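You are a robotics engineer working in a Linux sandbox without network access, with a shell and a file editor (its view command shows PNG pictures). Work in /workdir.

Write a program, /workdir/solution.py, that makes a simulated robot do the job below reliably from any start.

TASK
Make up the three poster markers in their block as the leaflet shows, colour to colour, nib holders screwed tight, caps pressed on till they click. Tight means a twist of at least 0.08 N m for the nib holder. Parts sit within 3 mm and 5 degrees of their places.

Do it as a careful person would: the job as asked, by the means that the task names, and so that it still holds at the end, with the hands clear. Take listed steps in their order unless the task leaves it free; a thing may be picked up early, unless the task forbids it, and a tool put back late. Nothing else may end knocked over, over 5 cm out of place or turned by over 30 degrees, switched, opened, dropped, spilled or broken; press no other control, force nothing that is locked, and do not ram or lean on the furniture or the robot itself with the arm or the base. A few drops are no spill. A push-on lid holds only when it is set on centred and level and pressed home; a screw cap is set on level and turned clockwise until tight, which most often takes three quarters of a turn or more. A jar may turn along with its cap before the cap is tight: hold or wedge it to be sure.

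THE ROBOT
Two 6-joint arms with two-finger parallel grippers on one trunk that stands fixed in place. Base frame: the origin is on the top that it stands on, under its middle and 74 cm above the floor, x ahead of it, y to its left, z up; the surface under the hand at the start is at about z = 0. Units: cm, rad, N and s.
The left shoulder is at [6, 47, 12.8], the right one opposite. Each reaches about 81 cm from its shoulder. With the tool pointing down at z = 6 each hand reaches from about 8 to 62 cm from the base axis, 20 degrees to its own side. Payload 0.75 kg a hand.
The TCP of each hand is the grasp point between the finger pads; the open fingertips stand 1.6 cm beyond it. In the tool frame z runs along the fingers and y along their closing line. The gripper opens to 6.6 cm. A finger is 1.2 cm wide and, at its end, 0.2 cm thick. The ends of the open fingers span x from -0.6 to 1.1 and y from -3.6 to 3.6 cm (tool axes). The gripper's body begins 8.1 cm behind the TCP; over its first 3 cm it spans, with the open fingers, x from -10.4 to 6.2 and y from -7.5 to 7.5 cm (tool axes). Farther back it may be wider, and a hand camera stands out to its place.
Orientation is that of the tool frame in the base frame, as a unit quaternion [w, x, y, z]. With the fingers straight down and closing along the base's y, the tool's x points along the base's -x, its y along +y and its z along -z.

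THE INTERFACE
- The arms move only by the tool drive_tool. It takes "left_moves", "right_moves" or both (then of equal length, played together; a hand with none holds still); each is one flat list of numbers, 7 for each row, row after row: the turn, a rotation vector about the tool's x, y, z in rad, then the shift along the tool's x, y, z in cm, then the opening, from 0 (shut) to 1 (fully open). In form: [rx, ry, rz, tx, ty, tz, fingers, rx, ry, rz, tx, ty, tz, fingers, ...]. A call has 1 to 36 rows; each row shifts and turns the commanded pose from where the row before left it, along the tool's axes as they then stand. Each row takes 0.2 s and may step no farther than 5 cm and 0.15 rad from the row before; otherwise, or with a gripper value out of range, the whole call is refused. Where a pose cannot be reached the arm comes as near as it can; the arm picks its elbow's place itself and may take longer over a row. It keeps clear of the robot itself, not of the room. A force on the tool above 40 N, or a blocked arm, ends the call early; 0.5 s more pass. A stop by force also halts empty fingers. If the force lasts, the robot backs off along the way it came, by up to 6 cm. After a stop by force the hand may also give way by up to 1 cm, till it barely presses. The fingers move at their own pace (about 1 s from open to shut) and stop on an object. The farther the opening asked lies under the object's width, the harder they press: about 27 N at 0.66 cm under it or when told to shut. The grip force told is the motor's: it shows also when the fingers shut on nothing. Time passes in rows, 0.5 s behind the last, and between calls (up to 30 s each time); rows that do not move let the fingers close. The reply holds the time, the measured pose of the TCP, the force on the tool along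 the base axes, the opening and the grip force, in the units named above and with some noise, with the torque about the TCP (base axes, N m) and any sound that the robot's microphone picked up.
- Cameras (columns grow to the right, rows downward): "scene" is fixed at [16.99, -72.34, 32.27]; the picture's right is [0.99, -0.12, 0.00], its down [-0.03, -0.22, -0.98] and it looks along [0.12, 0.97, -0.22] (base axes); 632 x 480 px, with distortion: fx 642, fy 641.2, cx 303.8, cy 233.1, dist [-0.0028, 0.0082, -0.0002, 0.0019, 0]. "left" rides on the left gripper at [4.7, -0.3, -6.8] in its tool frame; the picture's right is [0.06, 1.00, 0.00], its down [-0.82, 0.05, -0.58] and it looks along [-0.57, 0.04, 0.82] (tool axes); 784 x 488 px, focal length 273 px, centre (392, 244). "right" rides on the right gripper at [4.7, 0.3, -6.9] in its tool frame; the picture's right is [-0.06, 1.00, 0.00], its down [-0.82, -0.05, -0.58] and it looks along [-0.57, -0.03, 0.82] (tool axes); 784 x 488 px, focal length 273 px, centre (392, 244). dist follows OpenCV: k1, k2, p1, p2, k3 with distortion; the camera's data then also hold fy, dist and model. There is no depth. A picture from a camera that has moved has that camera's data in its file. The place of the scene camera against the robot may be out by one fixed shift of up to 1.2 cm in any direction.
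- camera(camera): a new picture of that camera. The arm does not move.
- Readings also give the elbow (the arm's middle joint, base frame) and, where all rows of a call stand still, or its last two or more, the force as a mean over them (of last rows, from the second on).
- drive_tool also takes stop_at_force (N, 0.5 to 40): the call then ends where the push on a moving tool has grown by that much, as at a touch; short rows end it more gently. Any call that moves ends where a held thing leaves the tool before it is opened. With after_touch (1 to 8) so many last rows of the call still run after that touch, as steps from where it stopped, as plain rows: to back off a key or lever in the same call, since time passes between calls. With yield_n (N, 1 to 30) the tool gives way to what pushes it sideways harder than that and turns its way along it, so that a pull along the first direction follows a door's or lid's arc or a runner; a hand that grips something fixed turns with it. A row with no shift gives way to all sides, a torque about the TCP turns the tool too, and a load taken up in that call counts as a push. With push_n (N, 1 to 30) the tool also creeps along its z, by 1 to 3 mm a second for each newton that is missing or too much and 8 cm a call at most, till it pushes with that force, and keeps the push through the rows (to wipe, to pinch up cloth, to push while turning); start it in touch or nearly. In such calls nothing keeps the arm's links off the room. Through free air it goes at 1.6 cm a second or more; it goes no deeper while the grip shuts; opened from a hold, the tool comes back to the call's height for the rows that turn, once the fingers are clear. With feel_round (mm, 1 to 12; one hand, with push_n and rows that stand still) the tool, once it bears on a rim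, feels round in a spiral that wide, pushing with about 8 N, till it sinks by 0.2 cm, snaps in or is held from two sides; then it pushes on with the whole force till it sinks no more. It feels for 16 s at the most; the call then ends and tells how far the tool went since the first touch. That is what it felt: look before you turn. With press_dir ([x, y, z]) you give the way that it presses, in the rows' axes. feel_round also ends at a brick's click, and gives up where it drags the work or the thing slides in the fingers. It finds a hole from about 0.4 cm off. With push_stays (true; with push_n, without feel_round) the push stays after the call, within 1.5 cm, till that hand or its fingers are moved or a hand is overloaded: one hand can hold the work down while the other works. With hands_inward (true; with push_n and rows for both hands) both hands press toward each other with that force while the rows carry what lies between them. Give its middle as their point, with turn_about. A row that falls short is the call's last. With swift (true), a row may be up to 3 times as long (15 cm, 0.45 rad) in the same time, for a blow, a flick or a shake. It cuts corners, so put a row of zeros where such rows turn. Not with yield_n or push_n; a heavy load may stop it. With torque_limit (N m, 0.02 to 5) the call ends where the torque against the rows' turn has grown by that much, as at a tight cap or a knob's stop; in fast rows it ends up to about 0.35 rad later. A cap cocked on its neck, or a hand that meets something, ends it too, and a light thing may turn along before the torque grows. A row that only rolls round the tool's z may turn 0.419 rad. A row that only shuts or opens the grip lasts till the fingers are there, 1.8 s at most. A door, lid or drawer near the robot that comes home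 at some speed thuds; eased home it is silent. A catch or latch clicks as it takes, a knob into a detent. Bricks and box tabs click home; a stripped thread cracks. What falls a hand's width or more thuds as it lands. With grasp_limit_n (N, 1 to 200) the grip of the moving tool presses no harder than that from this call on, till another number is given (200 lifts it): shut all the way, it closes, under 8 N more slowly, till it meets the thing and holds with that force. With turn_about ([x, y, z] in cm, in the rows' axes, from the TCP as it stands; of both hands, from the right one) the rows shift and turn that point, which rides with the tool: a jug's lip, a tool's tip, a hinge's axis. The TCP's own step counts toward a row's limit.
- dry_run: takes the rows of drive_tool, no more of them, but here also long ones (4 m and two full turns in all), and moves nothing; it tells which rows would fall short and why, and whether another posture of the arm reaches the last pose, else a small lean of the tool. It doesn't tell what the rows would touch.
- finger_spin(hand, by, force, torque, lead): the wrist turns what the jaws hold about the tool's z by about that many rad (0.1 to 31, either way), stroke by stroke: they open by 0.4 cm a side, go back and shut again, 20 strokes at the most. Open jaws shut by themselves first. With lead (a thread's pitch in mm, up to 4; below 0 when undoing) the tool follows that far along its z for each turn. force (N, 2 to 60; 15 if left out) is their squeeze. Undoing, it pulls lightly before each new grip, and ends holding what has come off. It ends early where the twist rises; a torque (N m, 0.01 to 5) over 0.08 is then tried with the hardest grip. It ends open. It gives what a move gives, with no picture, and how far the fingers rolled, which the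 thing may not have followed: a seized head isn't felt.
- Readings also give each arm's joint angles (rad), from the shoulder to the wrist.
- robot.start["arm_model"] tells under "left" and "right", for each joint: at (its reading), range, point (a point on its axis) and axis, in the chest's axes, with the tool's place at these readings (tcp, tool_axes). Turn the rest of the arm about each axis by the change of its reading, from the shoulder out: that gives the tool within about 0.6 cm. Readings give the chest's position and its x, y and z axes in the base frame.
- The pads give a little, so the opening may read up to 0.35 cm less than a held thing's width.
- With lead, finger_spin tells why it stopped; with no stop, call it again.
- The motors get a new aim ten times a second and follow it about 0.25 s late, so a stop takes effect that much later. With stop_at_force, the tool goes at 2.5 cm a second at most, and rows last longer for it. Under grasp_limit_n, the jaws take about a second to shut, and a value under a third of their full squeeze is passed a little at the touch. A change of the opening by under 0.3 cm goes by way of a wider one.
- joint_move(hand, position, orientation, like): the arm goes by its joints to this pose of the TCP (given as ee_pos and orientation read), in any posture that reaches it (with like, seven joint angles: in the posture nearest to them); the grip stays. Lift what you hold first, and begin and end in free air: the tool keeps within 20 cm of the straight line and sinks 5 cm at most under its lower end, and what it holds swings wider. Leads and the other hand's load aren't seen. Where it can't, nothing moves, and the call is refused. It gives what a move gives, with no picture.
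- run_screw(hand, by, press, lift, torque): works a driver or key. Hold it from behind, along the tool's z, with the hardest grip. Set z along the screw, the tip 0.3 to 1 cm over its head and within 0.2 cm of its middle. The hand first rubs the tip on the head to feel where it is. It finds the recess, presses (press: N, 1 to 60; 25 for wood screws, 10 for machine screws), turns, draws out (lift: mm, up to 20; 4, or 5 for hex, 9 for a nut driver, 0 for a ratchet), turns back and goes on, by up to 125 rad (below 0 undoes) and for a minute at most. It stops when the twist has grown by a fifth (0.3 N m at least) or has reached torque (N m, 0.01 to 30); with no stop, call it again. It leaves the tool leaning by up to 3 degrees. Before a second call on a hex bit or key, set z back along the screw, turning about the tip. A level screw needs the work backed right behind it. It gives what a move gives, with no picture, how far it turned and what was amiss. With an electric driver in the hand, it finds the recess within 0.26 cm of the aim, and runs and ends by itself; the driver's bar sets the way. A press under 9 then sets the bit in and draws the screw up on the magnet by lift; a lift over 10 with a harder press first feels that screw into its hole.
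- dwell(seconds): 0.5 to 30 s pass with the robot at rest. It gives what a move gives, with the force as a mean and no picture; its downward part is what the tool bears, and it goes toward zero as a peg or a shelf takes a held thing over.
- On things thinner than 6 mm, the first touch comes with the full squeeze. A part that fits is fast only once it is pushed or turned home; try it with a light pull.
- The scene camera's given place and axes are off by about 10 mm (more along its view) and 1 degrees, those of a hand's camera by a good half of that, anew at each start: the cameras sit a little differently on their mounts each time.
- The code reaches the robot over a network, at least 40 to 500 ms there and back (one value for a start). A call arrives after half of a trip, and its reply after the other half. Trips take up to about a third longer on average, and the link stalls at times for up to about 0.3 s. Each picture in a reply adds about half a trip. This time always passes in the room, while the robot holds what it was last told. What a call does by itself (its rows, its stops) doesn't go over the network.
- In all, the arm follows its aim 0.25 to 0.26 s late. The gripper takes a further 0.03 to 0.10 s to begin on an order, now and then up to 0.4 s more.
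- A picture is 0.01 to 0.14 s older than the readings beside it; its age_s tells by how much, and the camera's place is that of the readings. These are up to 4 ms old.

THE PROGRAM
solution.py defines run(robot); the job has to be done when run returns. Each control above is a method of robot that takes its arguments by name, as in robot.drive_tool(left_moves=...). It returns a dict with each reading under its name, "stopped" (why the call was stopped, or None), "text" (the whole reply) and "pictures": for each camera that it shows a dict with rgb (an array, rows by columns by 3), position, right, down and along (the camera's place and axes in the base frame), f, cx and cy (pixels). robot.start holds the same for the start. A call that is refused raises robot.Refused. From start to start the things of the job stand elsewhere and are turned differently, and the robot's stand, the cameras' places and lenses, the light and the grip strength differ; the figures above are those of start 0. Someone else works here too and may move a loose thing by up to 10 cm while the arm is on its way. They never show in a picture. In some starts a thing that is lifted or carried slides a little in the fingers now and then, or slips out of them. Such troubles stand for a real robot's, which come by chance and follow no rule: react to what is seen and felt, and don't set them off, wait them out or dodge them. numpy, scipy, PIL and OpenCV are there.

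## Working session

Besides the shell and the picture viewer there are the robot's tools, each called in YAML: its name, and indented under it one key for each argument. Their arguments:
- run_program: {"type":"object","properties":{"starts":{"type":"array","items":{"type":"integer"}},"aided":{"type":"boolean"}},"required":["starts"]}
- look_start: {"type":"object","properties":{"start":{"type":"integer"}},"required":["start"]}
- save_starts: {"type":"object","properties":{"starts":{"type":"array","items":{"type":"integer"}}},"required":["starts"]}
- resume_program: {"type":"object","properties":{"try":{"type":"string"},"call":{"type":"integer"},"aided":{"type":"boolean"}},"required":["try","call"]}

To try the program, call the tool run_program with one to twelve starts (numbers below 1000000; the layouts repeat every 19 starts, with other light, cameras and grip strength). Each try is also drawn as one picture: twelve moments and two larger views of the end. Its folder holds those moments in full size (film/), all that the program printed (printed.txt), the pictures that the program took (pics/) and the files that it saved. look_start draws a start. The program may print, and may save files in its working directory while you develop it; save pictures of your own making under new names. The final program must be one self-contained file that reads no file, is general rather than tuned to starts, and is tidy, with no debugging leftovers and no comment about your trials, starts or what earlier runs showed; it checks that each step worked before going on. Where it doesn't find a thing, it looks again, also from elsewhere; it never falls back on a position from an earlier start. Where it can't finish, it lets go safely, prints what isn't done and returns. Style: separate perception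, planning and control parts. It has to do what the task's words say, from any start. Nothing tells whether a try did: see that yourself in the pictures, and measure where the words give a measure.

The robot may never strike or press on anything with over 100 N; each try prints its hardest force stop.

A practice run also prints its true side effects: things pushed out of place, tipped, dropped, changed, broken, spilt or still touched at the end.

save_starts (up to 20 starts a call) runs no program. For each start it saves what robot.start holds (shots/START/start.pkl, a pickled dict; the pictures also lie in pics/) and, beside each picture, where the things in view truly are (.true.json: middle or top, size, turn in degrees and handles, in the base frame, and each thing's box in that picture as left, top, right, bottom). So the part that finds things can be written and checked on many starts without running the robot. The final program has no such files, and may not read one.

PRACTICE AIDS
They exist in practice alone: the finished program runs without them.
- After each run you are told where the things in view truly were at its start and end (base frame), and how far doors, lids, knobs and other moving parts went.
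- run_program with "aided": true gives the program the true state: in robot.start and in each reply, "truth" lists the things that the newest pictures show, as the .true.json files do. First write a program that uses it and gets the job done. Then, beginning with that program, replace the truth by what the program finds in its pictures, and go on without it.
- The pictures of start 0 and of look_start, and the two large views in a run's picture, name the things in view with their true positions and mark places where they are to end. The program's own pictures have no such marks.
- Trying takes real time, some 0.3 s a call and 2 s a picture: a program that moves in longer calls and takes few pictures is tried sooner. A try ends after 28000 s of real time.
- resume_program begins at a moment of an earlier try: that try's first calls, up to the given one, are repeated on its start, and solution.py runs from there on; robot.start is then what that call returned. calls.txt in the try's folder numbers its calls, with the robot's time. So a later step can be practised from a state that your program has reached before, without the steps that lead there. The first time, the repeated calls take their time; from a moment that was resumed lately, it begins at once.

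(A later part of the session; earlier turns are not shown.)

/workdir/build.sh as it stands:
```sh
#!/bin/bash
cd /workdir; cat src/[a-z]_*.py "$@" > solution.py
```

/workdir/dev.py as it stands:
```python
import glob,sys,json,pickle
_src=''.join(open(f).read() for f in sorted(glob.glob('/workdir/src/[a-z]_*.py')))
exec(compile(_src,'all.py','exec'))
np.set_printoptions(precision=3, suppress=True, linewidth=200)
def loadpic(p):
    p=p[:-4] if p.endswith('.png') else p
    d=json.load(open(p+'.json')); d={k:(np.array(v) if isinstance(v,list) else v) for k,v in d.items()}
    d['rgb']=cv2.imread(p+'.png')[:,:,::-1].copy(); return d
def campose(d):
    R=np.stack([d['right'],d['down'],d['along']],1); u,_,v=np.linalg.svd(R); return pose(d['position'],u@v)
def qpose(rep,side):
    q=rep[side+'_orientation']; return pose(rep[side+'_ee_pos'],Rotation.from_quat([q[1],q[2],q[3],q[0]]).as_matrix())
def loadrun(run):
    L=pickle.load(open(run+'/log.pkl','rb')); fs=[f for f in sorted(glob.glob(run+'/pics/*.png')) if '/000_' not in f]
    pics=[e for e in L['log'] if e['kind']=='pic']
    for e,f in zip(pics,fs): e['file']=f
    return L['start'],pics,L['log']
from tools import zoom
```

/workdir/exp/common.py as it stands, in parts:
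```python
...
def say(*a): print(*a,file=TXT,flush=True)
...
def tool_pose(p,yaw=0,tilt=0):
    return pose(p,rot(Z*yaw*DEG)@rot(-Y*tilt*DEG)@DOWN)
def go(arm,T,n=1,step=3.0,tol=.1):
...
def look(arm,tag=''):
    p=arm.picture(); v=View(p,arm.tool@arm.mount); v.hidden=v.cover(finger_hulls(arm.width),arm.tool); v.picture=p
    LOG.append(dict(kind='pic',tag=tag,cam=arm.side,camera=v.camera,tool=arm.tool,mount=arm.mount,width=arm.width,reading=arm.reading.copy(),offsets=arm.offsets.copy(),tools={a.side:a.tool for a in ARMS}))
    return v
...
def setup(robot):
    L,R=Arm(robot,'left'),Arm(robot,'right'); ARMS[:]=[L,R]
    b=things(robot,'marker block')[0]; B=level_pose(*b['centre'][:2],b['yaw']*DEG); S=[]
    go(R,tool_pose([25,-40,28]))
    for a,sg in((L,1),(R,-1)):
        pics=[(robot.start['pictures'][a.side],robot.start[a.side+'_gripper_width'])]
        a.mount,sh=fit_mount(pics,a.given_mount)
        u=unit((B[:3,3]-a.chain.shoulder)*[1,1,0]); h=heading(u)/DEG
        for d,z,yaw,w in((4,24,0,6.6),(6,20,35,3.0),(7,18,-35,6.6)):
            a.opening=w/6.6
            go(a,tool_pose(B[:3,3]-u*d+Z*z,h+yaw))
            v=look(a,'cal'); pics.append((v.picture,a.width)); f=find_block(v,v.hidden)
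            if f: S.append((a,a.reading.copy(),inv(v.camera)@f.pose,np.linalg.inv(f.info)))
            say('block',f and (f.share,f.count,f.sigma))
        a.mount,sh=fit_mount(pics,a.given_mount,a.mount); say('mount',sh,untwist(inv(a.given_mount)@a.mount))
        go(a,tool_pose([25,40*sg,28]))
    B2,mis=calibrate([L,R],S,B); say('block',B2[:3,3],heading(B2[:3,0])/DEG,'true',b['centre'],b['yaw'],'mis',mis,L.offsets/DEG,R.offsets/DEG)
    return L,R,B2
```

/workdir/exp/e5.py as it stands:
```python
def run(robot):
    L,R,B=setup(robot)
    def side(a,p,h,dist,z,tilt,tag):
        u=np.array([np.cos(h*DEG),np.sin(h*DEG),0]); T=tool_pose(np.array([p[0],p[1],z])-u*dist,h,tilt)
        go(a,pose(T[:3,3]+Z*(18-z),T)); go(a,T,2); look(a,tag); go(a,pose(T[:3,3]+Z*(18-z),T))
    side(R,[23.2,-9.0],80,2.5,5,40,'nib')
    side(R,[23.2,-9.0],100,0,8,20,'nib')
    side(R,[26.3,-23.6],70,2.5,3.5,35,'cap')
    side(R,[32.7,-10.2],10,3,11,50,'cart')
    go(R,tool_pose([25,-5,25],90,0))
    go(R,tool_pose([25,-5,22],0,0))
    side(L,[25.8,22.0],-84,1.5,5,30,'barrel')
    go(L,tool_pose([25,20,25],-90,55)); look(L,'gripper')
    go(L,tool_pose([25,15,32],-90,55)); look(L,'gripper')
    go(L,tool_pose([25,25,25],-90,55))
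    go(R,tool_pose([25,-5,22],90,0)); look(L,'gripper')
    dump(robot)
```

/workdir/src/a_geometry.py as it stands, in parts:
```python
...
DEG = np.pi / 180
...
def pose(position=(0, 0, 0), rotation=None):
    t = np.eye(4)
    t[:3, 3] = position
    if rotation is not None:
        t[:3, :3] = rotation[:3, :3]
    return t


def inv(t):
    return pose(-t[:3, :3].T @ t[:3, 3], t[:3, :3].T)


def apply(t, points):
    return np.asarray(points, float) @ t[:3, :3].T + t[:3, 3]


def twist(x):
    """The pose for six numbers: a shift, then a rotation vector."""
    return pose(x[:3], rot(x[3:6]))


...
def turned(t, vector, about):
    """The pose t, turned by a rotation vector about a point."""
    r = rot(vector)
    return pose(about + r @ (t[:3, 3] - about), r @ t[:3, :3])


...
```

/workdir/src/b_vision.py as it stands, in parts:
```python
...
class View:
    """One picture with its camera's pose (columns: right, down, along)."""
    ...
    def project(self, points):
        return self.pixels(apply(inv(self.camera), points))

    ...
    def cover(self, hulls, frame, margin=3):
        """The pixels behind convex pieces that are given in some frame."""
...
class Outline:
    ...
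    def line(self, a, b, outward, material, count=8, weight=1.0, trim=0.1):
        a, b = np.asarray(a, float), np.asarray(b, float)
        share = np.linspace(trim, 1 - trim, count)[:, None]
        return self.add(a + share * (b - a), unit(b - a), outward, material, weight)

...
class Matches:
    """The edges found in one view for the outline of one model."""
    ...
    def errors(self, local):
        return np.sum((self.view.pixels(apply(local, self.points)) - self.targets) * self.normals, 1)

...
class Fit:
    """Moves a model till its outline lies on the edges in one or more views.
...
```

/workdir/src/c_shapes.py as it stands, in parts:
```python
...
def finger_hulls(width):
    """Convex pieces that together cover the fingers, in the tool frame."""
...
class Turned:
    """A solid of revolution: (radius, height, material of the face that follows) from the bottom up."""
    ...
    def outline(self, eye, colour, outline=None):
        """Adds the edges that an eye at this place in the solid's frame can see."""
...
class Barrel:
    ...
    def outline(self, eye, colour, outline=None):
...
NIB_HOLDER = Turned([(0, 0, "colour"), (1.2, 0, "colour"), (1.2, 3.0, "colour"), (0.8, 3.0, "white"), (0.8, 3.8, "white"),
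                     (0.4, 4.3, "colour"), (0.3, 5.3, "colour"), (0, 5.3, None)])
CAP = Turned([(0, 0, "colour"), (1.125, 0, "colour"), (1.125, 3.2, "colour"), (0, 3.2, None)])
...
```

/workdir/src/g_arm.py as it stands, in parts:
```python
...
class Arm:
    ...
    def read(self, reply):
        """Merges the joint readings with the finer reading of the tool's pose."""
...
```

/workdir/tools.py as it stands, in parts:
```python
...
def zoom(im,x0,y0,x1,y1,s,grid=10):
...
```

```bash
cd /workdir && ls runs runs/007_start26 runs/007_start26/pics; cat runs/007_start26/log.txt; cat shots/7/pics/000_scene.true.json | head -c 3500; cat mont.py tools.py
```

```text
runs:
002_start0
003_start15
003_start2
003_start26
003_start7
004_start7
005_start7
006_start7
007_start26

runs/007_start26:
calls.txt
film
film.png
log.txt
pics
printed.txt
solution.py

runs/007_start26/pics:
000_left.json
000_left.png
000_right.json
000_right.png
000_scene.json
000_scene.png
004_left.json
004_left.png
006_left.json
006_left.png
009_left.json
009_left.png
right go 0 [ 25. -40.  28.] err [-0.29 -0.31  0.08] [ 0.55 -0.45  0.01] play [0.07 0.84 0.34 0.18 0.32 0.09] F [-2.   0.5 -0.6] 
left go 0 [21.21 11.87 24.  ] err [-0.01  0.03 -0.27] [ 0.77 -0.1  -0.01] play [0.14 1.   0.42 0.18 0.26 0.25] F [ 1.1 -1.  -0.1] 
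block (1.0, 191.0, array([0.02, 0.04, 0.04, 0.01, 0.  , 0.  ]))
left go 0 [20.42 13.71 20.  ] err [ 0.02 -0.04 -0.05] [ 0.05 -0.34  0.14] play [0.14 1.01 0.42 0.23 0.23 0.19] F [ 1.1 -2.6  2.2] 
block (1.0, 146.0, array([0.03, 0.03, 0.03, 0.01, 0.01, 0.  ]))
left go 0 [20.02 14.62 18.  ] err [-0.03  0.07  0.08] [-0.16 -0.24 -0.2 ] play [0.14 0.96 0.38 0.25 0.21 0.18] F [-2.4  4.5 -3.2] 
block (1.0, 187.0, array([0.02, 0.03, 0.03, 0.01, 0.  , 0.  ]))
mount 0.9295395091176033 [ 0.3  -0.04  1.42 -0.01  0.02  0.02]
left go 0 [25. 40. 28.] err [-0.09  0.13  0.03] [-0.84 -0.11  0.05] play [0.07 0.88 0.42 0.25 0.24 0.3 ] F [1.4 1.1 1.2] 
{"time_s": 0.0, "things": [{"name": "marker block", "centre": [22.8, 8.2, 1.7], "size": [20.0, 8.0, 3.4], "yaw": -83.0, "tilt": 0, "foot_top_z": [0.0, 3.4], "box": [221, 209, 365, 285]}, {"name": "marker barrel", "centre": [20.0, 33.6, 1.1], "size": [2.2, 2.2, 10.2], "yaw": -115.0, "tilt": 90, "foot_top_z": [0.0, 2.2], "box": [95, 238, 141, 307]}, {"name": "ink cartridge", "centre": [33.1, -14.7, 6.4], "size": [1.3, 1.3, 11.5], "yaw": -86.0, "tilt": 0, "foot_top_z": [0.6, 12.1], "box": [440, 146, 461, 177]}, {"name": "marker barrel", "centre": [25.8, 22.0, 1.1], "size": [2.2, 2.2, 10.2], "yaw": -84.0, "tilt": 90, "foot_top_z": [0.0, 2.2], "box": [189, 198, 210, 267]}, {"name": "ink cartridge", "centre": [33.4, -19.2, 6.4], "size": [1.3, 1.3, 11.5], "yaw": -86.0, "tilt": 0, "foot_top_z": [0.6, 12.1], "box": [470, 143, 494, 175]}, {"name": "marker barrel", "centre": [32.5, 28.4, 1.1], "size": [2.2, 2.2, 10.2], "yaw": -102.0, "tilt": 90, "foot_top_z": [0.0, 2.2], "box": [142, 158, 173, 225]}, {"name": "ink cartridge", "centre": [32.7, -10.2, 6.4], "size": [1.3, 1.3, 11.5], "yaw": -86.0, "tilt": 0, "foot_top_z": [0.6, 12.1], "box": [410, 149, 429,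 180]}, {"name": "nib holder", "centre": [7.0, 9.7, 2.7], "size": [2.4, 2.4, 5.3], "yaw": -151.0, "tilt": 0, "foot_top_z": [0.0, 5.3], "box": [276, 346, 293, 366]}, {"name": "marker cap", "centre": [36.0, 3.3, 1.6], "size": [2.3, 2.2, 3.2], "yaw": -167.0, "tilt": 0, "foot_top_z": [0.0, 3.2], "box": [315, 153, 330, 175]}, {"name": "nib holder", "centre": [23.2, -9.0, 2.7], "size": [2.4, 2.4, 5.3], "yaw": -66.0, "tilt": 0, "foot_top_z": [0.0, 5.3], "box": [400, 231, 419, 252]}, {"name": "marker cap", "centre": [26.3, -23.6, 1.6], "size": [2.3, 2.2, 3.2], "yaw": 154.0, "tilt": 0, "foot_top_z": [0.0, 3.2], "box": [495, 209, 517, 230]}, {"name": "nib holder", "centre": [40.2, -19.2, 2.7], "size": [2.4, 2.4, 5.3], "yaw": -16.0, "tilt": 0, "foot_top_z": [0.0, 5.3], "box": [457, 123, 477, 147]}, {"name": "marker cap", "centre": [35.3, -1.2, 1.6], "size": [2.3, 2.2, 3.2], "yaw": -9.0, "tilt": 0, "foot_top_z": [0.0, 3.2], "box": [344, 157, 360, 178]}, {"name": "cartridge holder", "centre": [33.1, -14.7, 2.0], "size": [14.0, 6.0, 4.0], "yaw": -86.0, "tilt": 0, "foot_top_z": [0.0, 4.0], "box": [392, 151, 495, 205]}, {"name": "marker leaflet", "centre": [51.9, 16.7, 13.3], "size": [42.0, 19.3, 26.5], "yaw": -95.0, "tilt": 0, "foot_top_z": [0.0, 26.5], "box": [67, -16, 381, 139]}, {"name": "memo cube", "centre": [31.0, -32.0, 2.5], "size": [5.1, 5.1, 5.0], "yaw": -94.0, "tilt": 0, "foot_top_z": [0.0, 5.0], "box": [537, 163, 586, 208]}]}import sys,cv2,numpy as np
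# usage: mont.py out cols scale [crop x0,y0,x1,y1|-] files...
out=sys.argv[1];cols=int(sys.argv[2]);sc=float(sys.argv[3]);crop=sys.argv[4];fs=sys.argv[5:]
ims=[]
for f in fs:
    im=cv2.imread(f)
    if crop!='-':
        x0,y0,x1,y1=map(int,crop.split(','));im=im[y0:y1,x0:x1]
    im=cv2.resize(im,None,fx=sc,fy=sc,interpolation=cv2.INTER_CUBIC if sc>1 else cv2.INTER_AREA)
    cv2.putText(im,f.split('/')[-1][:-4],(3,14),0,0.45,(0,255,255),1)
    ims.append(im)
H=max(i.shape[0] for i in ims);W=max(i.shape[1] for i in ims)
ims=[cv2.copyMakeBorder(i,0,H-i.shape[0],0,W-i.shape[1],0) for i in ims]
while len(ims)%cols: ims.append(np.zeros_like(ims[0]))
cv2.imwrite(out,np.vstack([np.hstack(ims[i:i+cols]) for i in range(0,len(ims),cols)]))
import numpy as np, cv2, json, pickle, glob
from scipy.spatial.transform import Rotation as Rot
from scipy.optimize import least_squares
np.set_printoptions(precision=3, suppress=True, linewidth=200)
def load(p):
    p=p[:-4] if p.endswith('.png') else p
    d=json.load(open(p+'.json')); d={k:(np.array(v) if isinstance(v,list) else v) for k,v in d.items()}
    d['rgb']=cv2.imread(p+'.png')[:,:,::-1].copy(); return d
def camR(d):
    R=np.stack([d['right'],d['down'],d['along']],1); u,_,v=np.linalg.svd(R); return u@v
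def proj(d,P,R=None,t=None):
    R=camR(d) if R is None else R; t=d['position'] if t is None else t
    c=(np.atleast_2d(P)-t)@R
    return np.stack([d['f']*c[:,0]/c[:,2]+d['cx'],d.get('fy',d['f'])*c[:,1]/c[:,2]+d['cy']],1)
def rz(a): return Rot.from_rotvec([0,0,np.radians(a)]).as_matrix()
def zoom(im,x0,y0,x1,y1,s,grid=10):
    z=cv2.resize(im[y0:y1,x0:x1],None,fx=s,fy=s,interpolation=cv2.INTER_CUBIC)
    for x in range((x0//grid+1)*grid,x1,grid):
        X=int((x-x0+.5)*s); cv2.line(z,(X,0),(X,6),(0,255,255),1)
        if x%(2*grid)==0: cv2.putText(z,str(x),(X-12,18),0,0.4,(0,255,255),1)
    for y in range((y0//grid+1)*grid,y1,grid):
        Y=int((y-y0+.5)*s); cv2.line(z,(0,Y),(6,Y),(0,255,255),1)
        if y%(2*grid)==0: cv2.putText(z,str(y),(8,Y+4),0,0.4,(0,255,255),1)
    return z
```

View /workdir/start0/pics/000_scene.png

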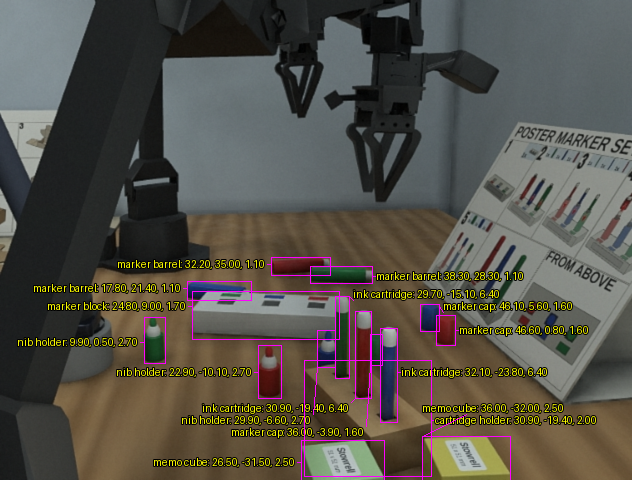

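```bash
cd /workdir && python3 - <<'E'
s=open('exp/common.py').read()
old=s[s.index("        for d,z,yaw,w in"):s.index("            v=look(a,'cal')")]
new='''        for d,z,yaw,w in ((4,24,0,6.6),(6,20,35,3.0),(7,18,-35,6.6)):
            a.opening=w/6.6
            for tilt in (0,10,20,30,40):
                T=tool_pose(B[:3,3]-u*(d+z*np.tan(tilt*DEG)*.8)+Z*z,h,tilt); T=turned(T,Z*yaw*DEG,B[:3,3]) if tilt else turned(T,Z*yaw*DEG,T[:3,3])
                if a.line(T) is not None: break
            else: continue
            go(a,T)
'''
s=s.replace(old,new)
open('exp/common.py','w').write(s)
s=open('exp/e5.py').read()
s=s.replace("        go(a,pose(T[:3,3]+Z*(18-z),T)); go(a,T,2); look(a,tag); go(a,pose(T[:3,3]+Z*(18-z),T))",
"""        try: go(a,pose(T[:3,3]+Z*(18-z),T)); go(a,T,2); look(a,tag); go(a,pose(T[:3,3]+Z*(18-z),T))
        except AssertionError as e: say('FAIL',tag,e)""")
open('exp/e5.py','w').write(s)
E
./build.sh exp/common.py exp/e5.py
```

```text
(no output)
```

run_program:
  starts: [26]
  aided: true

```text
start 26: the program ran to its end; ended at 107 s after 49 calls; force stops 0; side effects: none; picture: runs/008_start26/film.png
truly, at the start (base frame, cm): marker block middle [22.8, 8.2, 1.7], turned -83.0 degrees; marker barrel middle [20.0, 33.6, 1.1], turned -115.0 degrees; ink cartridge middle [33.1, -14.7, 6.4], turned -86.0 degrees; marker barrel middle [25.8, 22.0, 1.1], turned -84.0 degrees; ink cartridge middle [33.4, -19.2, 6.4], turned -86.0 degrees; marker barrel middle [32.5, 28.4, 1.1], turned -102.0 degrees; ink cartridge middle [32.7, -10.2, 6.4], turned -86.0 degrees; nib holder middle [7.0, 9.7, 2.7], turned -151.0 degrees; marker cap middle [36.0, 3.3, 1.6], turned -167.0 degrees; nib holder middle [23.2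, -8.9, 2.7], turned -66.0 degrees; marker cap middle [26.4, -23.6, 1.6], turned 154.0 degrees; nib holder middle [40.2, -19.2, 2.7], turned -16.0 degrees; marker cap middle [35.3, -1.2, 1.6], turned -9.0 degrees; marker leaflet middle [51.9, 16.7, 13.3], turned -95.0 degrees; cartridge holder middle [33.1, -14.7, 2.0], turned -86.0 degrees; memo cube middle [31.0, -32.0, 2.5], turned -94.0 degrees
truly, at the end (base frame, cm): marker block middle [22.8, 8.2, 1.7], turned -83.0 degrees; marker barrel middle [20.0, 33.6, 1.1], turned -115.0 degrees; ink cartridge middle [33.1, -14.7, 6.4], turned -86.0 degrees; marker barrel middle [25.8, 22.0, 1.1], turned -84.0 degrees; ink cartridge middle [33.4, -19.2, 6.4], turned -86.0 degrees; marker barrel middle [32.5, 28.4, 1.1], turned -102.0 degrees; ink cartridge middle [32.7, -10.2, 6.4], turned -86.0 degrees; nib holder middle [7.0, 9.7, 2.7], turned -151.0 degrees; marker cap middle [36.0, 3.3, 1.6], turned -167.0 degrees; nib holder middle [23.2, -8.9, 2.7], turned -66.0 degrees; marker cap middle [26.4, -23.6, 1.6], turned 154.0 degrees; nib holder middle [40.2, -19.2, 2.7], turned -16.0 degrees; marker cap middle [35.3, -1.2, 1.6], turned -9.0 degrees; cartridge holder middle [33.1, -14.7, 2.0], turned -86.0 degrees; marker leaflet middle [51.9, 16.7, 13.3], turned -95.0 degrees; memo cube middle [21.5, -31.5, 2.5], turned -87.0 degrees
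```

```bash
cd /workdir; cat runs/008_start26/log.txt | cut -c1-170; ls runs/008_start26/pics | grep png | tr '\n' ' '
```

```text
right go 0 [ 25. -40.  28.] err [-0.29 -0.31  0.08] [ 0.55 -0.45  0.01] play [0.07 0.84 0.34 0.18 0.32 0.09] F [-2.   0.5 -0.6] 
left go 0 [21.21 11.87 24.  ] err [-0.01  0.03 -0.27] [ 0.77 -0.1  -0.01] play [0.14 1.   0.42 0.18 0.26 0.25] F [ 1.1 -1.  -0.1] 
block (1.0, 191.0, array([0.02, 0.04, 0.04, 0.01, 0.  , 0.  ]))
left go 0 [20.42 13.71 20.  ] err [-0.02 -0.01  0.  ] [ 0.04 -0.34  0.19] play [0.14 0.99 0.41 0.23 0.24 0.18] F [-0.3 -0.4  0.9] 
block (1.0, 146.0, array([0.03, 0.03, 0.03, 0.01, 0.01, 0.  ]))
left go 0 [20.02 14.62 18.  ] err [0.   0.03 0.05] [-0.14 -0.16 -0.02] play [0.14 0.96 0.39 0.24 0.22 0.18] F [-1.2 -0.4 -0.4] 
block (1.0, 187.0, array([0.02, 0.03, 0.03, 0.01, 0.  , 0.  ]))
mount 0.9336879758536816 [ 0.3  -0.04  1.42 -0.01  0.02  0.02]
left go 0 [25. 40. 28.] err [-0.06  0.16  0.04] [-0.78 -0.21 -0.1 ] play [0.07 0.89 0.43 0.24 0.26 0.33] F [-1.   0.3 -0.6] 
right go 0 [20.65  1.13 24.  ] err [-0.18  0.37 -0.23] [-0.71 -0.16 -0.05] play [0.07 0.65 0.17 0.25 0.16 0.16] F [-2.9 -9.9 -5.6] 
block (0.9948453608247423, 193.0, array([0.03, 0.04, 0.05, 0.01, 0.  , 0.  ]))
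right go 0 [21.05  2.46 20.  ] err [ 0.12  0.07 -0.51] [-0.46  0.    0.09] play [0.07 0.57 0.18 0.23 0.18 0.13] F [ 2.8 10.6  4.9] 
block (1.0, 155.0, array([0.02, 0.04, 0.03, 0.01, 0.01, 0.  ]))
right go 0 [20.76  1.5  18.  ] err [ 0.03  0.06 -0.6 ] [-0.48  0.31  0.11] play [0.07 0.65 0.17 0.23 0.16 0.16] F [3.2 8.7 2.3] 
block (0.9637723146817263, 163.84129349589347, array([0.02, 0.03, 0.03, 0.01, 0.  , 0.  ]))
mount 0.9464657221996459 [-0.72 -0.56  1.58 -0.01 -0.    0.  ]
right go 0 [ 25. -40.  28.] err [ 0.05 -0.38 -0.22] [ 1.16 -0.21  0.19] play [0.07 0.56 0.29 0.23 0.28 0.09] F [ 0.9 -0.6 -2. ] 
block [23.03  8.4   0.  ] -83.68397746506291 true [22.8, 8.2, 1.7] -83.0 mis [0.41 0.45 0.72 0.86 0.79 0.99] [ 0.48 -0.19 -0.08 -0.5  -1.05 -4.08] [-1.13 -0.24 -0.17  2.9
right go 0 [ 22.77 -11.46  18.  ] err [-0.02  0.07  0.37] [ 0.37 -0.01  0.14] play [0.08 0.6  0.24 0.19 0.33 0.09] F [-2.2 -1.8 -2.8] 
right go 0 [ 22.77 -11.46   5.  ] err [0.19 0.24 0.58] [ 0.37 -0.1   0.02] play [0.08 0.68 0.35 0.32 0.4  0.4 ] F [1.6 1.2 0.7] 
right go 1 [ 22.77 -11.46   5.  ] err [ 0.11 -0.02  0.02] [-0.47  0.12 -0.16] play [0.08 0.67 0.41 0.32 0.41 0.4 ] F [ 1.8  4.8 -2. ] 
right go 0 [ 22.77 -11.46  18.  ] err [-0.09 -0.17 -0.3 ] [-0.59  0.42 -0.3 ] play [0.08 0.68 0.45 0.25 0.38 0.27] F [2.9 1.4 0.2] 
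right go 0 [23.2 -9.  18. ] err [ 0.02 -0.23 -0.06] [-0.09 -0.1  -0.15] play [0.1  0.73 0.52 0.23 0.4  0.28] F [-1.  -4.1 -2. ] 
right go 0 [23.2 -9.   8. ] err [-0.06 -0.15 -0.28] [-0.06  0.1   0.14] play [0.1  0.72 0.45 0.19 0.34 0.2 ] F [-0.9 -0.8 -2.4] 
right go 1 [23.2 -9.   8. ] err [-0.08 -0.01 -0.04] [-0.24  0.09  0.08] play [0.1  0.72 0.43 0.16 0.31 0.17] F [1.5 0.9 0.7] 
right go 0 [23.2 -9.  18. ] err [-0.02  0.11 -0.07] [-0.25  0.11  0.01] play [0.1  0.77 0.38 0.15 0.28 0.14] F [1.2 3.1 0.4] 
right go 0 [ 25.44 -25.95  18.  ] err [-0.29 -0.11  0.27] [ 0.94 -0.54  0.19] play [0.07 0.59 0.28 0.07 0.26 0.09] F [-3.3  0.4 -0.3] 
right go 0 [ 25.44 -25.95   3.5 ] err [0.25 0.74 0.87] [ 1.11 -1.77  1.5 ] play [0.07 0.71 0.4  0.07 0.29 0.09] F [2.4 2.6 8.1] 
right go 1 [ 25.44 -25.95   3.5 ] err [0.24 0.65 0.8 ] [ 0.83 -1.97  1.89] play [0.17 0.84 0.51 0.14 0.29 0.36] F [-2.8  6.3 12.8] 
right go 0 [ 25.44 -25.95  18.  ] err [ 0.23 -0.15 -0.7 ] [-0.35  2.01 -1.61] play [0.07 1.03 0.53 0.19 0.28 0.2 ] F [3.4 2.  3.1] 
right go 0 [ 29.75 -10.72  18.  ] err [ 0.37 -0.35 -1.18] [-1.35  0.98 -0.96] play [0.19 0.84 0.56 0.3  0.28 0.23] F [-0.6  2.9 -0.8] 
right go 0 [ 29.75 -10.72  11.  ] err [ 0.27 -0.13 -0.53] [-0.46  0.58 -0.52] play [0.27 0.73 0.59 0.32 0.25 0.26] F [-0.1 -1.7 -1.7] 
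right go 1 [ 29.75 -10.72  11.  ] err [ 0.11 -0.24 -0.4 ] [-0.42  0.25 -0.23] play [0.31 0.78 0.59 0.32 0.25 0.26] F [ 1.6 -0.3 -1.5] 
right go 0 [ 29.75 -10.72  18.  ] err [-0.12 -0.05 -0.24] [ 0.12  0.23 -0.18] play [0.29 0.79 0.64 0.32 0.26 0.34] F [ 0.8  1.3 -0.7] 
right go 0 [25. -5. 25.] err [-0.05  0.09  0.26] [0.01 0.01 0.23] play [0.29 0.74 0.49 0.31 0.16 0.33] F [-3.3 -6.9 -5.4] 
right go 0 [25. -5. 22.] err [ 0.03  0.1  -0.55] [-0.69  0.32 -0.24] play [0.29 0.85 0.5  0.31 0.18 0.29] F [-0.7  0.2 -1.8] 
left go 0 [25.64 23.49 18.  ] err [-0.03 -0.04 -0.29] [ 0.02  0.71 -0.24] play [0.11 0.8  0.42 0.15 0.29 0.24] F [ 1.2 -0.5 -2. ] 
left go 0 [25.64 23.49  5.  ] err [-0.01 -0.06  0.31] [-0.02 -0.14 -0.1 ] play [0.08 0.88 0.46 0.27 0.35 0.38] F [ 1.7 -0.3 -1.6] 
left go 1 [25.64 23.49  5.  ] err [-0.01 -0.08  0.06] [-0.04 -0.04  0.24] play [0.08 0.9  0.46 0.29 0.32 0.4 ] F [1.8 0.2 0.2] 
left go 0 [25.64 23.49 18.  ] err [-0.24  0.11  0.05] [-0.   -0.01 -0.01] play [0.08 0.82 0.51 0.27 0.3  0.36] F [-0.4  1.5 -0.2] 
left go 0 [25. 20. 25.] err [ 0.06 -0.09  0.13] [-0.37 -0.74 -0.21] play [0.09 0.81 0.51 0.22 0.35 0.24] F [2.5 0.6 2.9] 
left go 0 [25. 15. 32.] err [ 0.03 -0.14 -0.65] [ 0.73  0.45 -0.33] play [0.07 0.71 0.55 0.2  0.35 0.27] F [-0.6 -0.1 -0.5] 
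left go 0 [25. 25. 25.] err [-0.03  0.23 -0.02] [-0.32 -0.1  -0.09] play [0.07 0.69 0.5  0.14 0.26 0.15] F [1.1 0.5 0.9] 
right go 0 [25. -5. 22.] err [ 0.05 -0.07 -0.05] [-0.06  0.27 -0.09] play [0.29 0.86 0.5  0.31 0.18 0.28] F [-2.  -5.6 -6.1] 
000_left.png 000_right.png 000_scene.png 004_left.png 006_left.png 009_left.png 013_right.png 016_right.png 018_right.png 025_right.png 031_right.png 038_right.png 044_right.png 054_left.png 058_left.png 060_left.png 064_left.png 
```

```bash
cd /workdir && P=runs/008_start26/pics; python3 mont.py view/m.png 2 1 - $P/025_right.png $P/031_right.png $P/038_right.png $P/044_right.png $P/054_left.png $P/064_left.png
```

```text
(no output)
```

View /workdir/view/m.png

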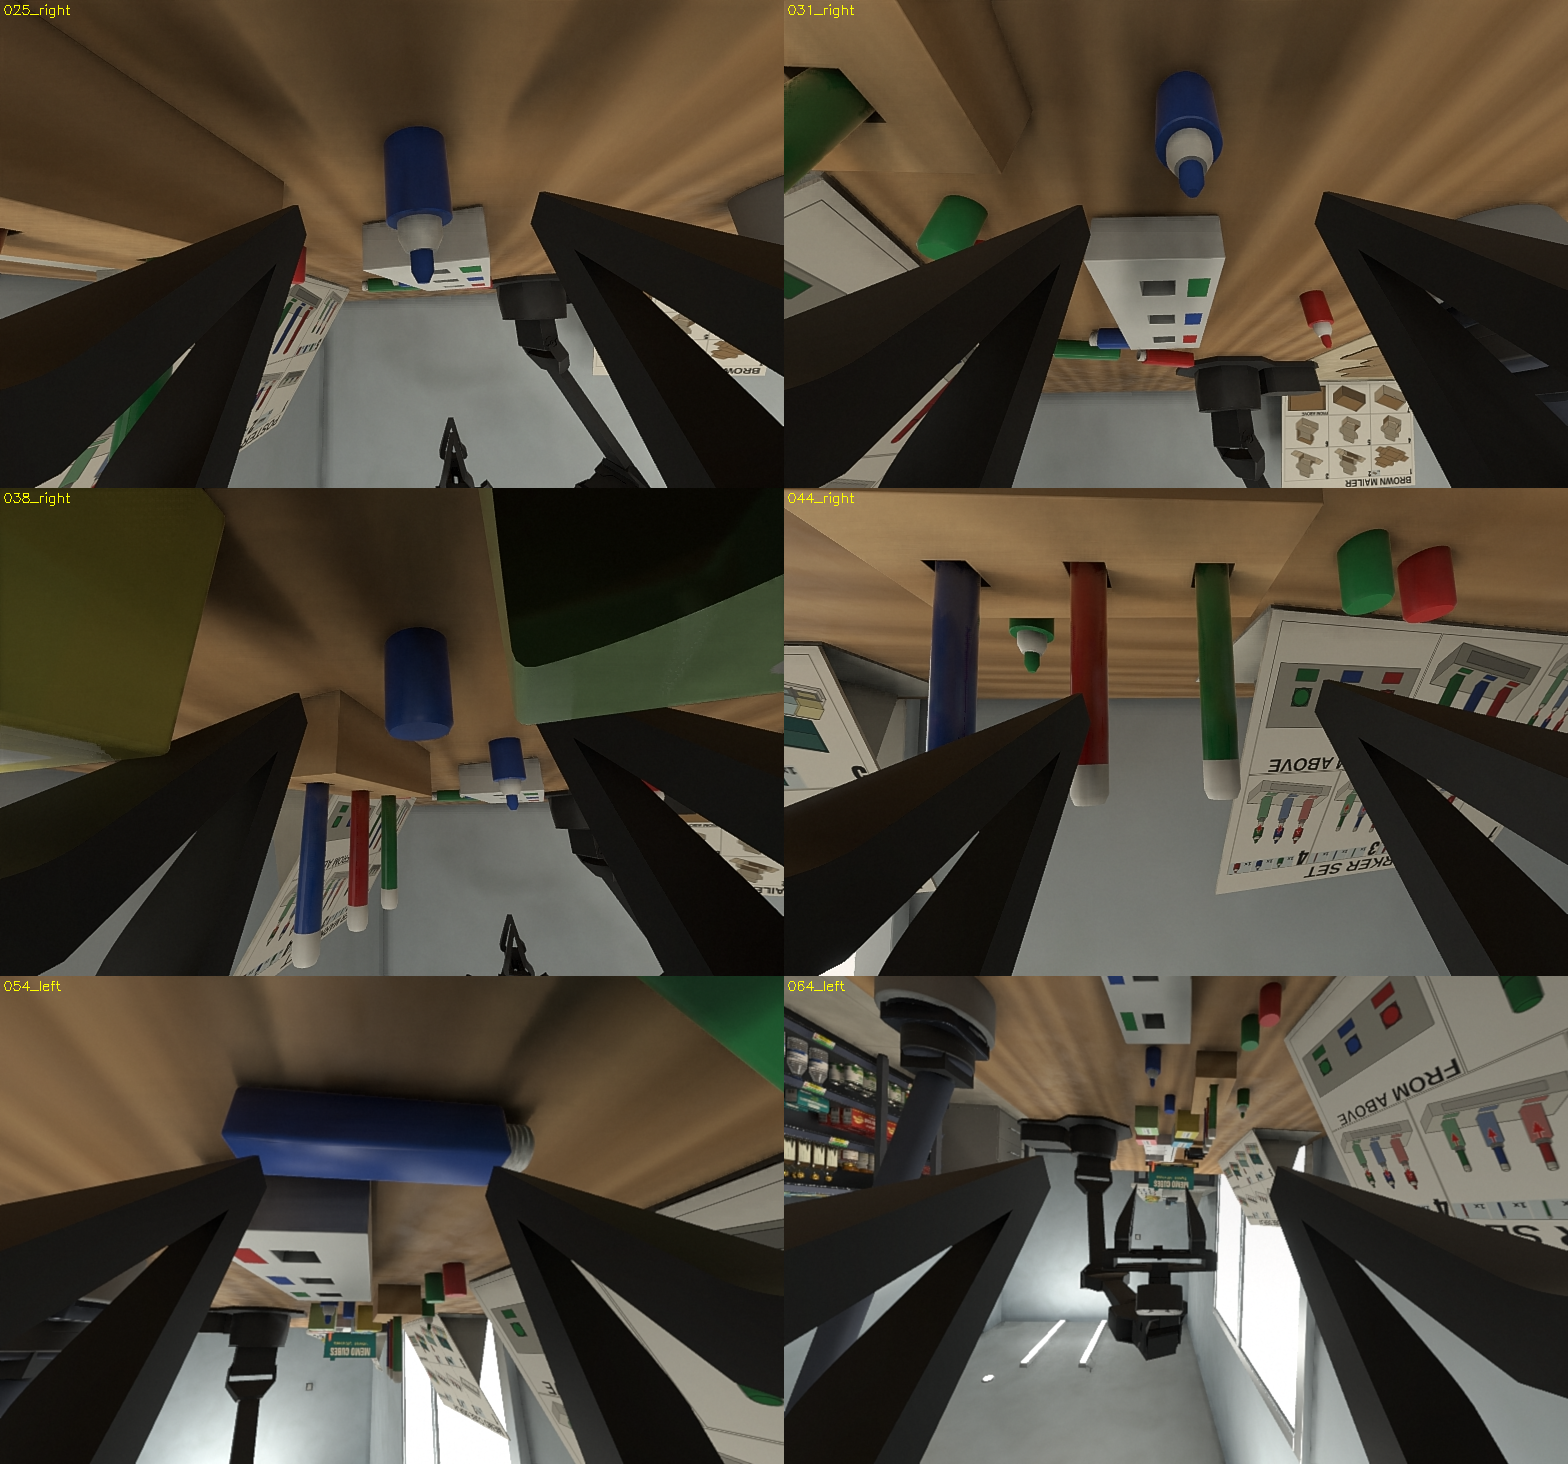

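```bash
cd /workdir && cat >> dev.py <<'E'
def viewof(e,run=None):
    v=View(loadpic(e['file']),e['camera']); v.hidden=v.cover(finger_hulls(e['width']),e['tool']); return v
def overlay(view,items,box=None,s=4,gain=1.5,pad=25):
    """items: list of (outline, pose)"""
    pts=[view.project(apply(T,np.vstack([p[0] for p in o.parts]))) for o,T in items if o.parts]
    allp=np.vstack(pts)
    if box is None:
        lo=np.maximum(allp.min(0)-pad,0).astype(int); hi=np.minimum(allp.max(0)+pad,[view.width,view.height]).astype(int); box=(*lo,*hi)
    x0,y0,x1,y1=box
    im=np.clip(view.image[:,:,::-1]*gain,0,255).astype(np.uint8)
    z=zoom(im,x0,y0,x1,y1,s)
    for p in allp:
        q=(p-[x0,y0]+.5)*s-.5
        if np.abs(q).max()<1e4: cv2.circle(z,(int(round(q[0])),int(round(q[1]))),1,(0,255,255),-1)
    return z
def sheet(ims,out,cols=3):
    H=max(i.shape[0] for i in ims);W=max(i.shape[1] for i in ims)
    ims=[cv2.copyMakeBorder(i,0,H-i.shape[0],0,W-i.shape[1],0) for i in ims]
    while len(ims)%cols: ims.append(np.zeros_like(ims[0]))
    cv2.imwrite(out,np.vstack([np.hstack(ims[i:i+cols]) for i in range(0,len(ims),cols)]))
def eye_in(T,view): return apply(inv(T),view.camera[:3,3])
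E
cat > exp/f6.py <<'E'
from dev import *
st,pics,log=loadrun('runs/008_start26')
for e in pics: print(e['file'][-13:],e['tag'],e['camera'][:3,3])
P={e['file'][-13:-4].strip('/'):e for e in pics}
ims=[]
for k,sh,p,c in (('025_right',NIB_HOLDER,(23.2,-8.95,0),'blue'),('031_right',NIB_HOLDER,(23.2,-8.95,0),'blue'),('038_right',CAP,(26.35,-23.6,0),'blue')):
    v=viewof(P[k]); T=pose(p)
    f=Fit([(v,v.hidden)],lambda x:pose(p+np.r_[x,0]),lambda eye,k:sh.outline(eye,c),[.5,.5],(14,10,8,5,3))
    print(f.pose[:3,3],f.share)
    ims.append(overlay(v,[(sh.outline(eye_in(f.pose,v),c),f.pose)],s=4,pad=15,gain=2))
sheet(ims,'view/m.png')
E
./py exp/f6.py
```

```text
/004_left.png cal [19.63  15.512 29.396]
/006_left.png cal [16.959 15.804 25.598]
/009_left.png cal [20.839 18.589 23.656]
013_right.png cal [19.391 -3.469 28.191]
016_right.png cal [22.935 -1.357 24.706]
018_right.png cal [17.727 -1.39  22.634]
025_right.png nib [ 22.163 -18.062   6.296]
031_right.png nib [ 24.592 -14.623  11.391]
038_right.png cap [ 24.041 -31.627   5.946]
044_right.png cart [ 23.303 -12.546  10.69 ]
/054_left.png barrel [24.974 29.656  7.911]
/058_left.png gripper [25.113 26.805 25.023]
/060_left.png gripper [25.095 21.761 31.379]
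/064_left.png gripper [25.008 32.125 24.88 ]
[23.16  -8.785  0.   ] 0.4493861429247202
[23.261 -8.705  0.   ] 0.5896299841503302
[ 26.234 -23.386   0.   ] 0.6729236756265163
```

View /workdir/view/m.png

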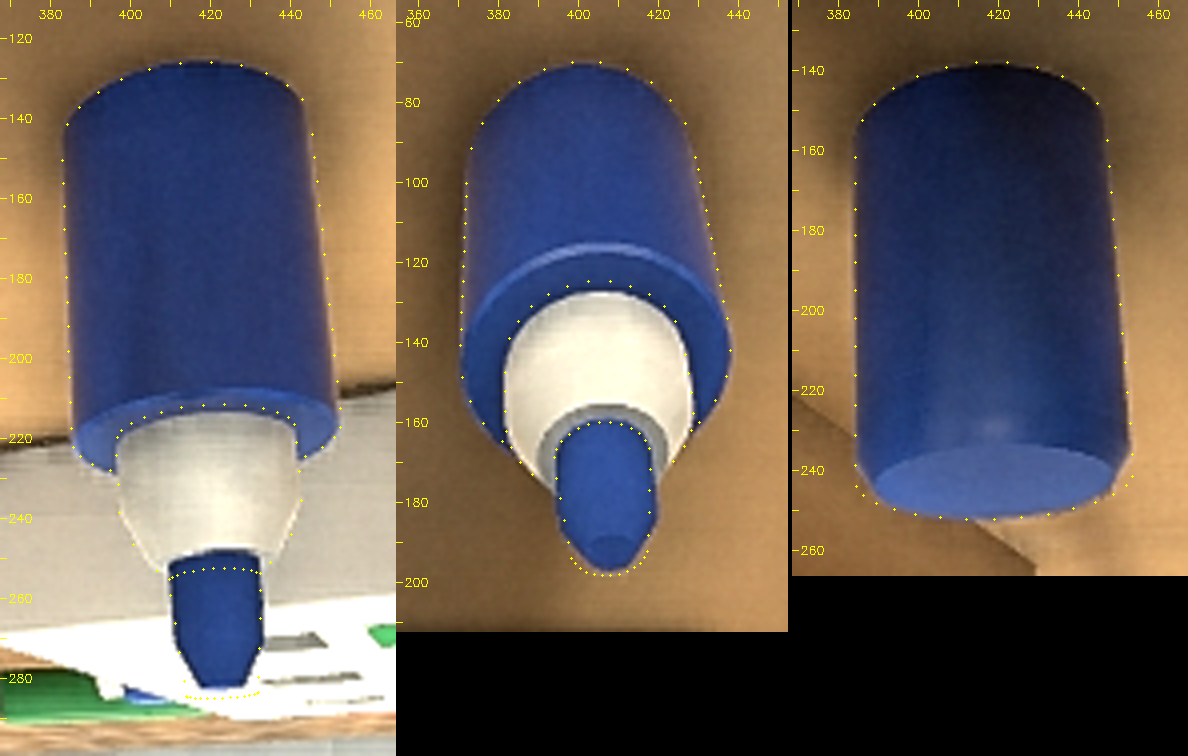

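```bash
cd /workdir && cat > exp/f7.py <<'E'
from dev import *
from scipy.optimize import minimize
st,pics,log=loadrun('runs/008_start26')
P={e['file'][-13:-4].strip('/'):e for e in pics}
def tune(make,p0,items,c,out,rounds=3):
    p=np.array(p0,float); V=[(viewof(P[k]),T,cc or c) for k,T,cc in items]; Ts=[T for _,T,_ in V]
    for it in range(rounds):
        sh=make(p)
        for i,(v,T,cc) in enumerate(V):
            f=Fit([(v,v.hidden)],lambda x:T@twist(x),lambda eye,k:sh.outline(eye,cc),[.3,.3,.08,.004,.004,.02],(10,8,5,3,2)); Ts[i]=f.pose
        def cost(p):
            sh=make(p); tot=0
            for (v,_,cc),T in zip(V,Ts):
                loc=inv(v.camera)@T; m=Matches(v,sh.outline(eye_in(T,v),cc),loc,4,v.hidden); e=m.errors(loc)
                tot+=np.sum(m.weights*np.log1p((e/.7)**2))/max(m.weights.sum(),1)
            return tot
        r=minimize(cost,p,method='Powell',bounds=[(a-.25,a+.25) for a in p],options=dict(xtol=2e-3,ftol=1e-3,maxiter=2)); p=r.x if r.fun<cost(p) else p
        print(out,p,round(r.fun,3),[T[:3,3] for T in Ts])
    return [overlay(v,[(make(p).outline(eye_in(T,v),cc),T)],s=4 if out!='bar' else 2,pad=12,gain=2) for (v,_,cc),T in zip(V,Ts)]
nib=lambda p:Turned([(0,0,'colour'),(1.2,0,'colour'),(1.2,p[0],'colour'),(p[1],p[0],'white'),(p[1],p[2],'white'),(p[3],p[4],'white'),(p[5],p[4],'colour'),(p[5],p[6],'colour'),(p[7],5.3,'colour'),(0,5.3,None)])
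ims=tune(nib,[3,.78,3.5,.52,4.2,.37,4.85,.2],[('025_right',pose((23.2,-8.8,0)),None),('031_right',pose((23.2,-8.75,0)),None)],'blue','nib')
cap=lambda p:Turned([(0,0,'colour'),(p[2],0,'colour'),(p[2],p[0],'colour'),(p[1],3.2,'colour'),(0,3.2,None)])
ims+=tune(cap,[2.95,1,1.125],[('038_right',pose((26.25,-23.4,0)),None),('044_right',pose((35.3,-1.2,0)),'green'),('044_right',pose((36.0,3.3,0)),'red')],'blue','cap')
sheet(ims,'view/m.png',5)
v=viewof(P['044_right']); v2=viewof(P['054_left'])
g=lambda v:np.clip(v.image[:,:,::-1]*2,0,255).astype(np.uint8)
sheet([zoom(g(v),270,240,480,330,4),zoom(g(v2),460,110,560,220,6),zoom(g(v2),205,95,305,205,6),zoom(g(v),130,60,340,130,4)],'view/m2.png',2)
E
./py exp/f7.py
```

```text
nib [3.1   0.796 3.693 0.574 4.175 0.391 4.925 0.197] 0.764 [array([23.168, -8.733, -0.059]), array([23.265, -8.692,  0.046])]
nib [3.1   0.796 3.693 0.574 4.175 0.391 4.925 0.197] 0.756 [array([23.17 , -8.734, -0.058]), array([23.268, -8.691,  0.031])]
nib [3.1   0.796 3.693 0.574 4.175 0.391 4.925 0.197] 0.756 [array([23.17 , -8.734, -0.058]), array([23.268, -8.691,  0.031])]
cap [2.95  1.    1.125] 0.551 [array([ 26.231, -23.411,   0.032]), array([35.372, -0.725,  0.188]), array([36.046,  3.726,  0.209])]
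cap [2.95  1.    1.125] 0.551 [array([ 26.231, -23.411,   0.032]), array([35.372, -0.725,  0.188]), array([36.046,  3.726,  0.209])]
cap [2.95  1.    1.125] 0.551 [array([ 26.231, -23.411,   0.032]), array([35.372, -0.725,  0.188]), array([36.046,  3.726,  0.209])]
```

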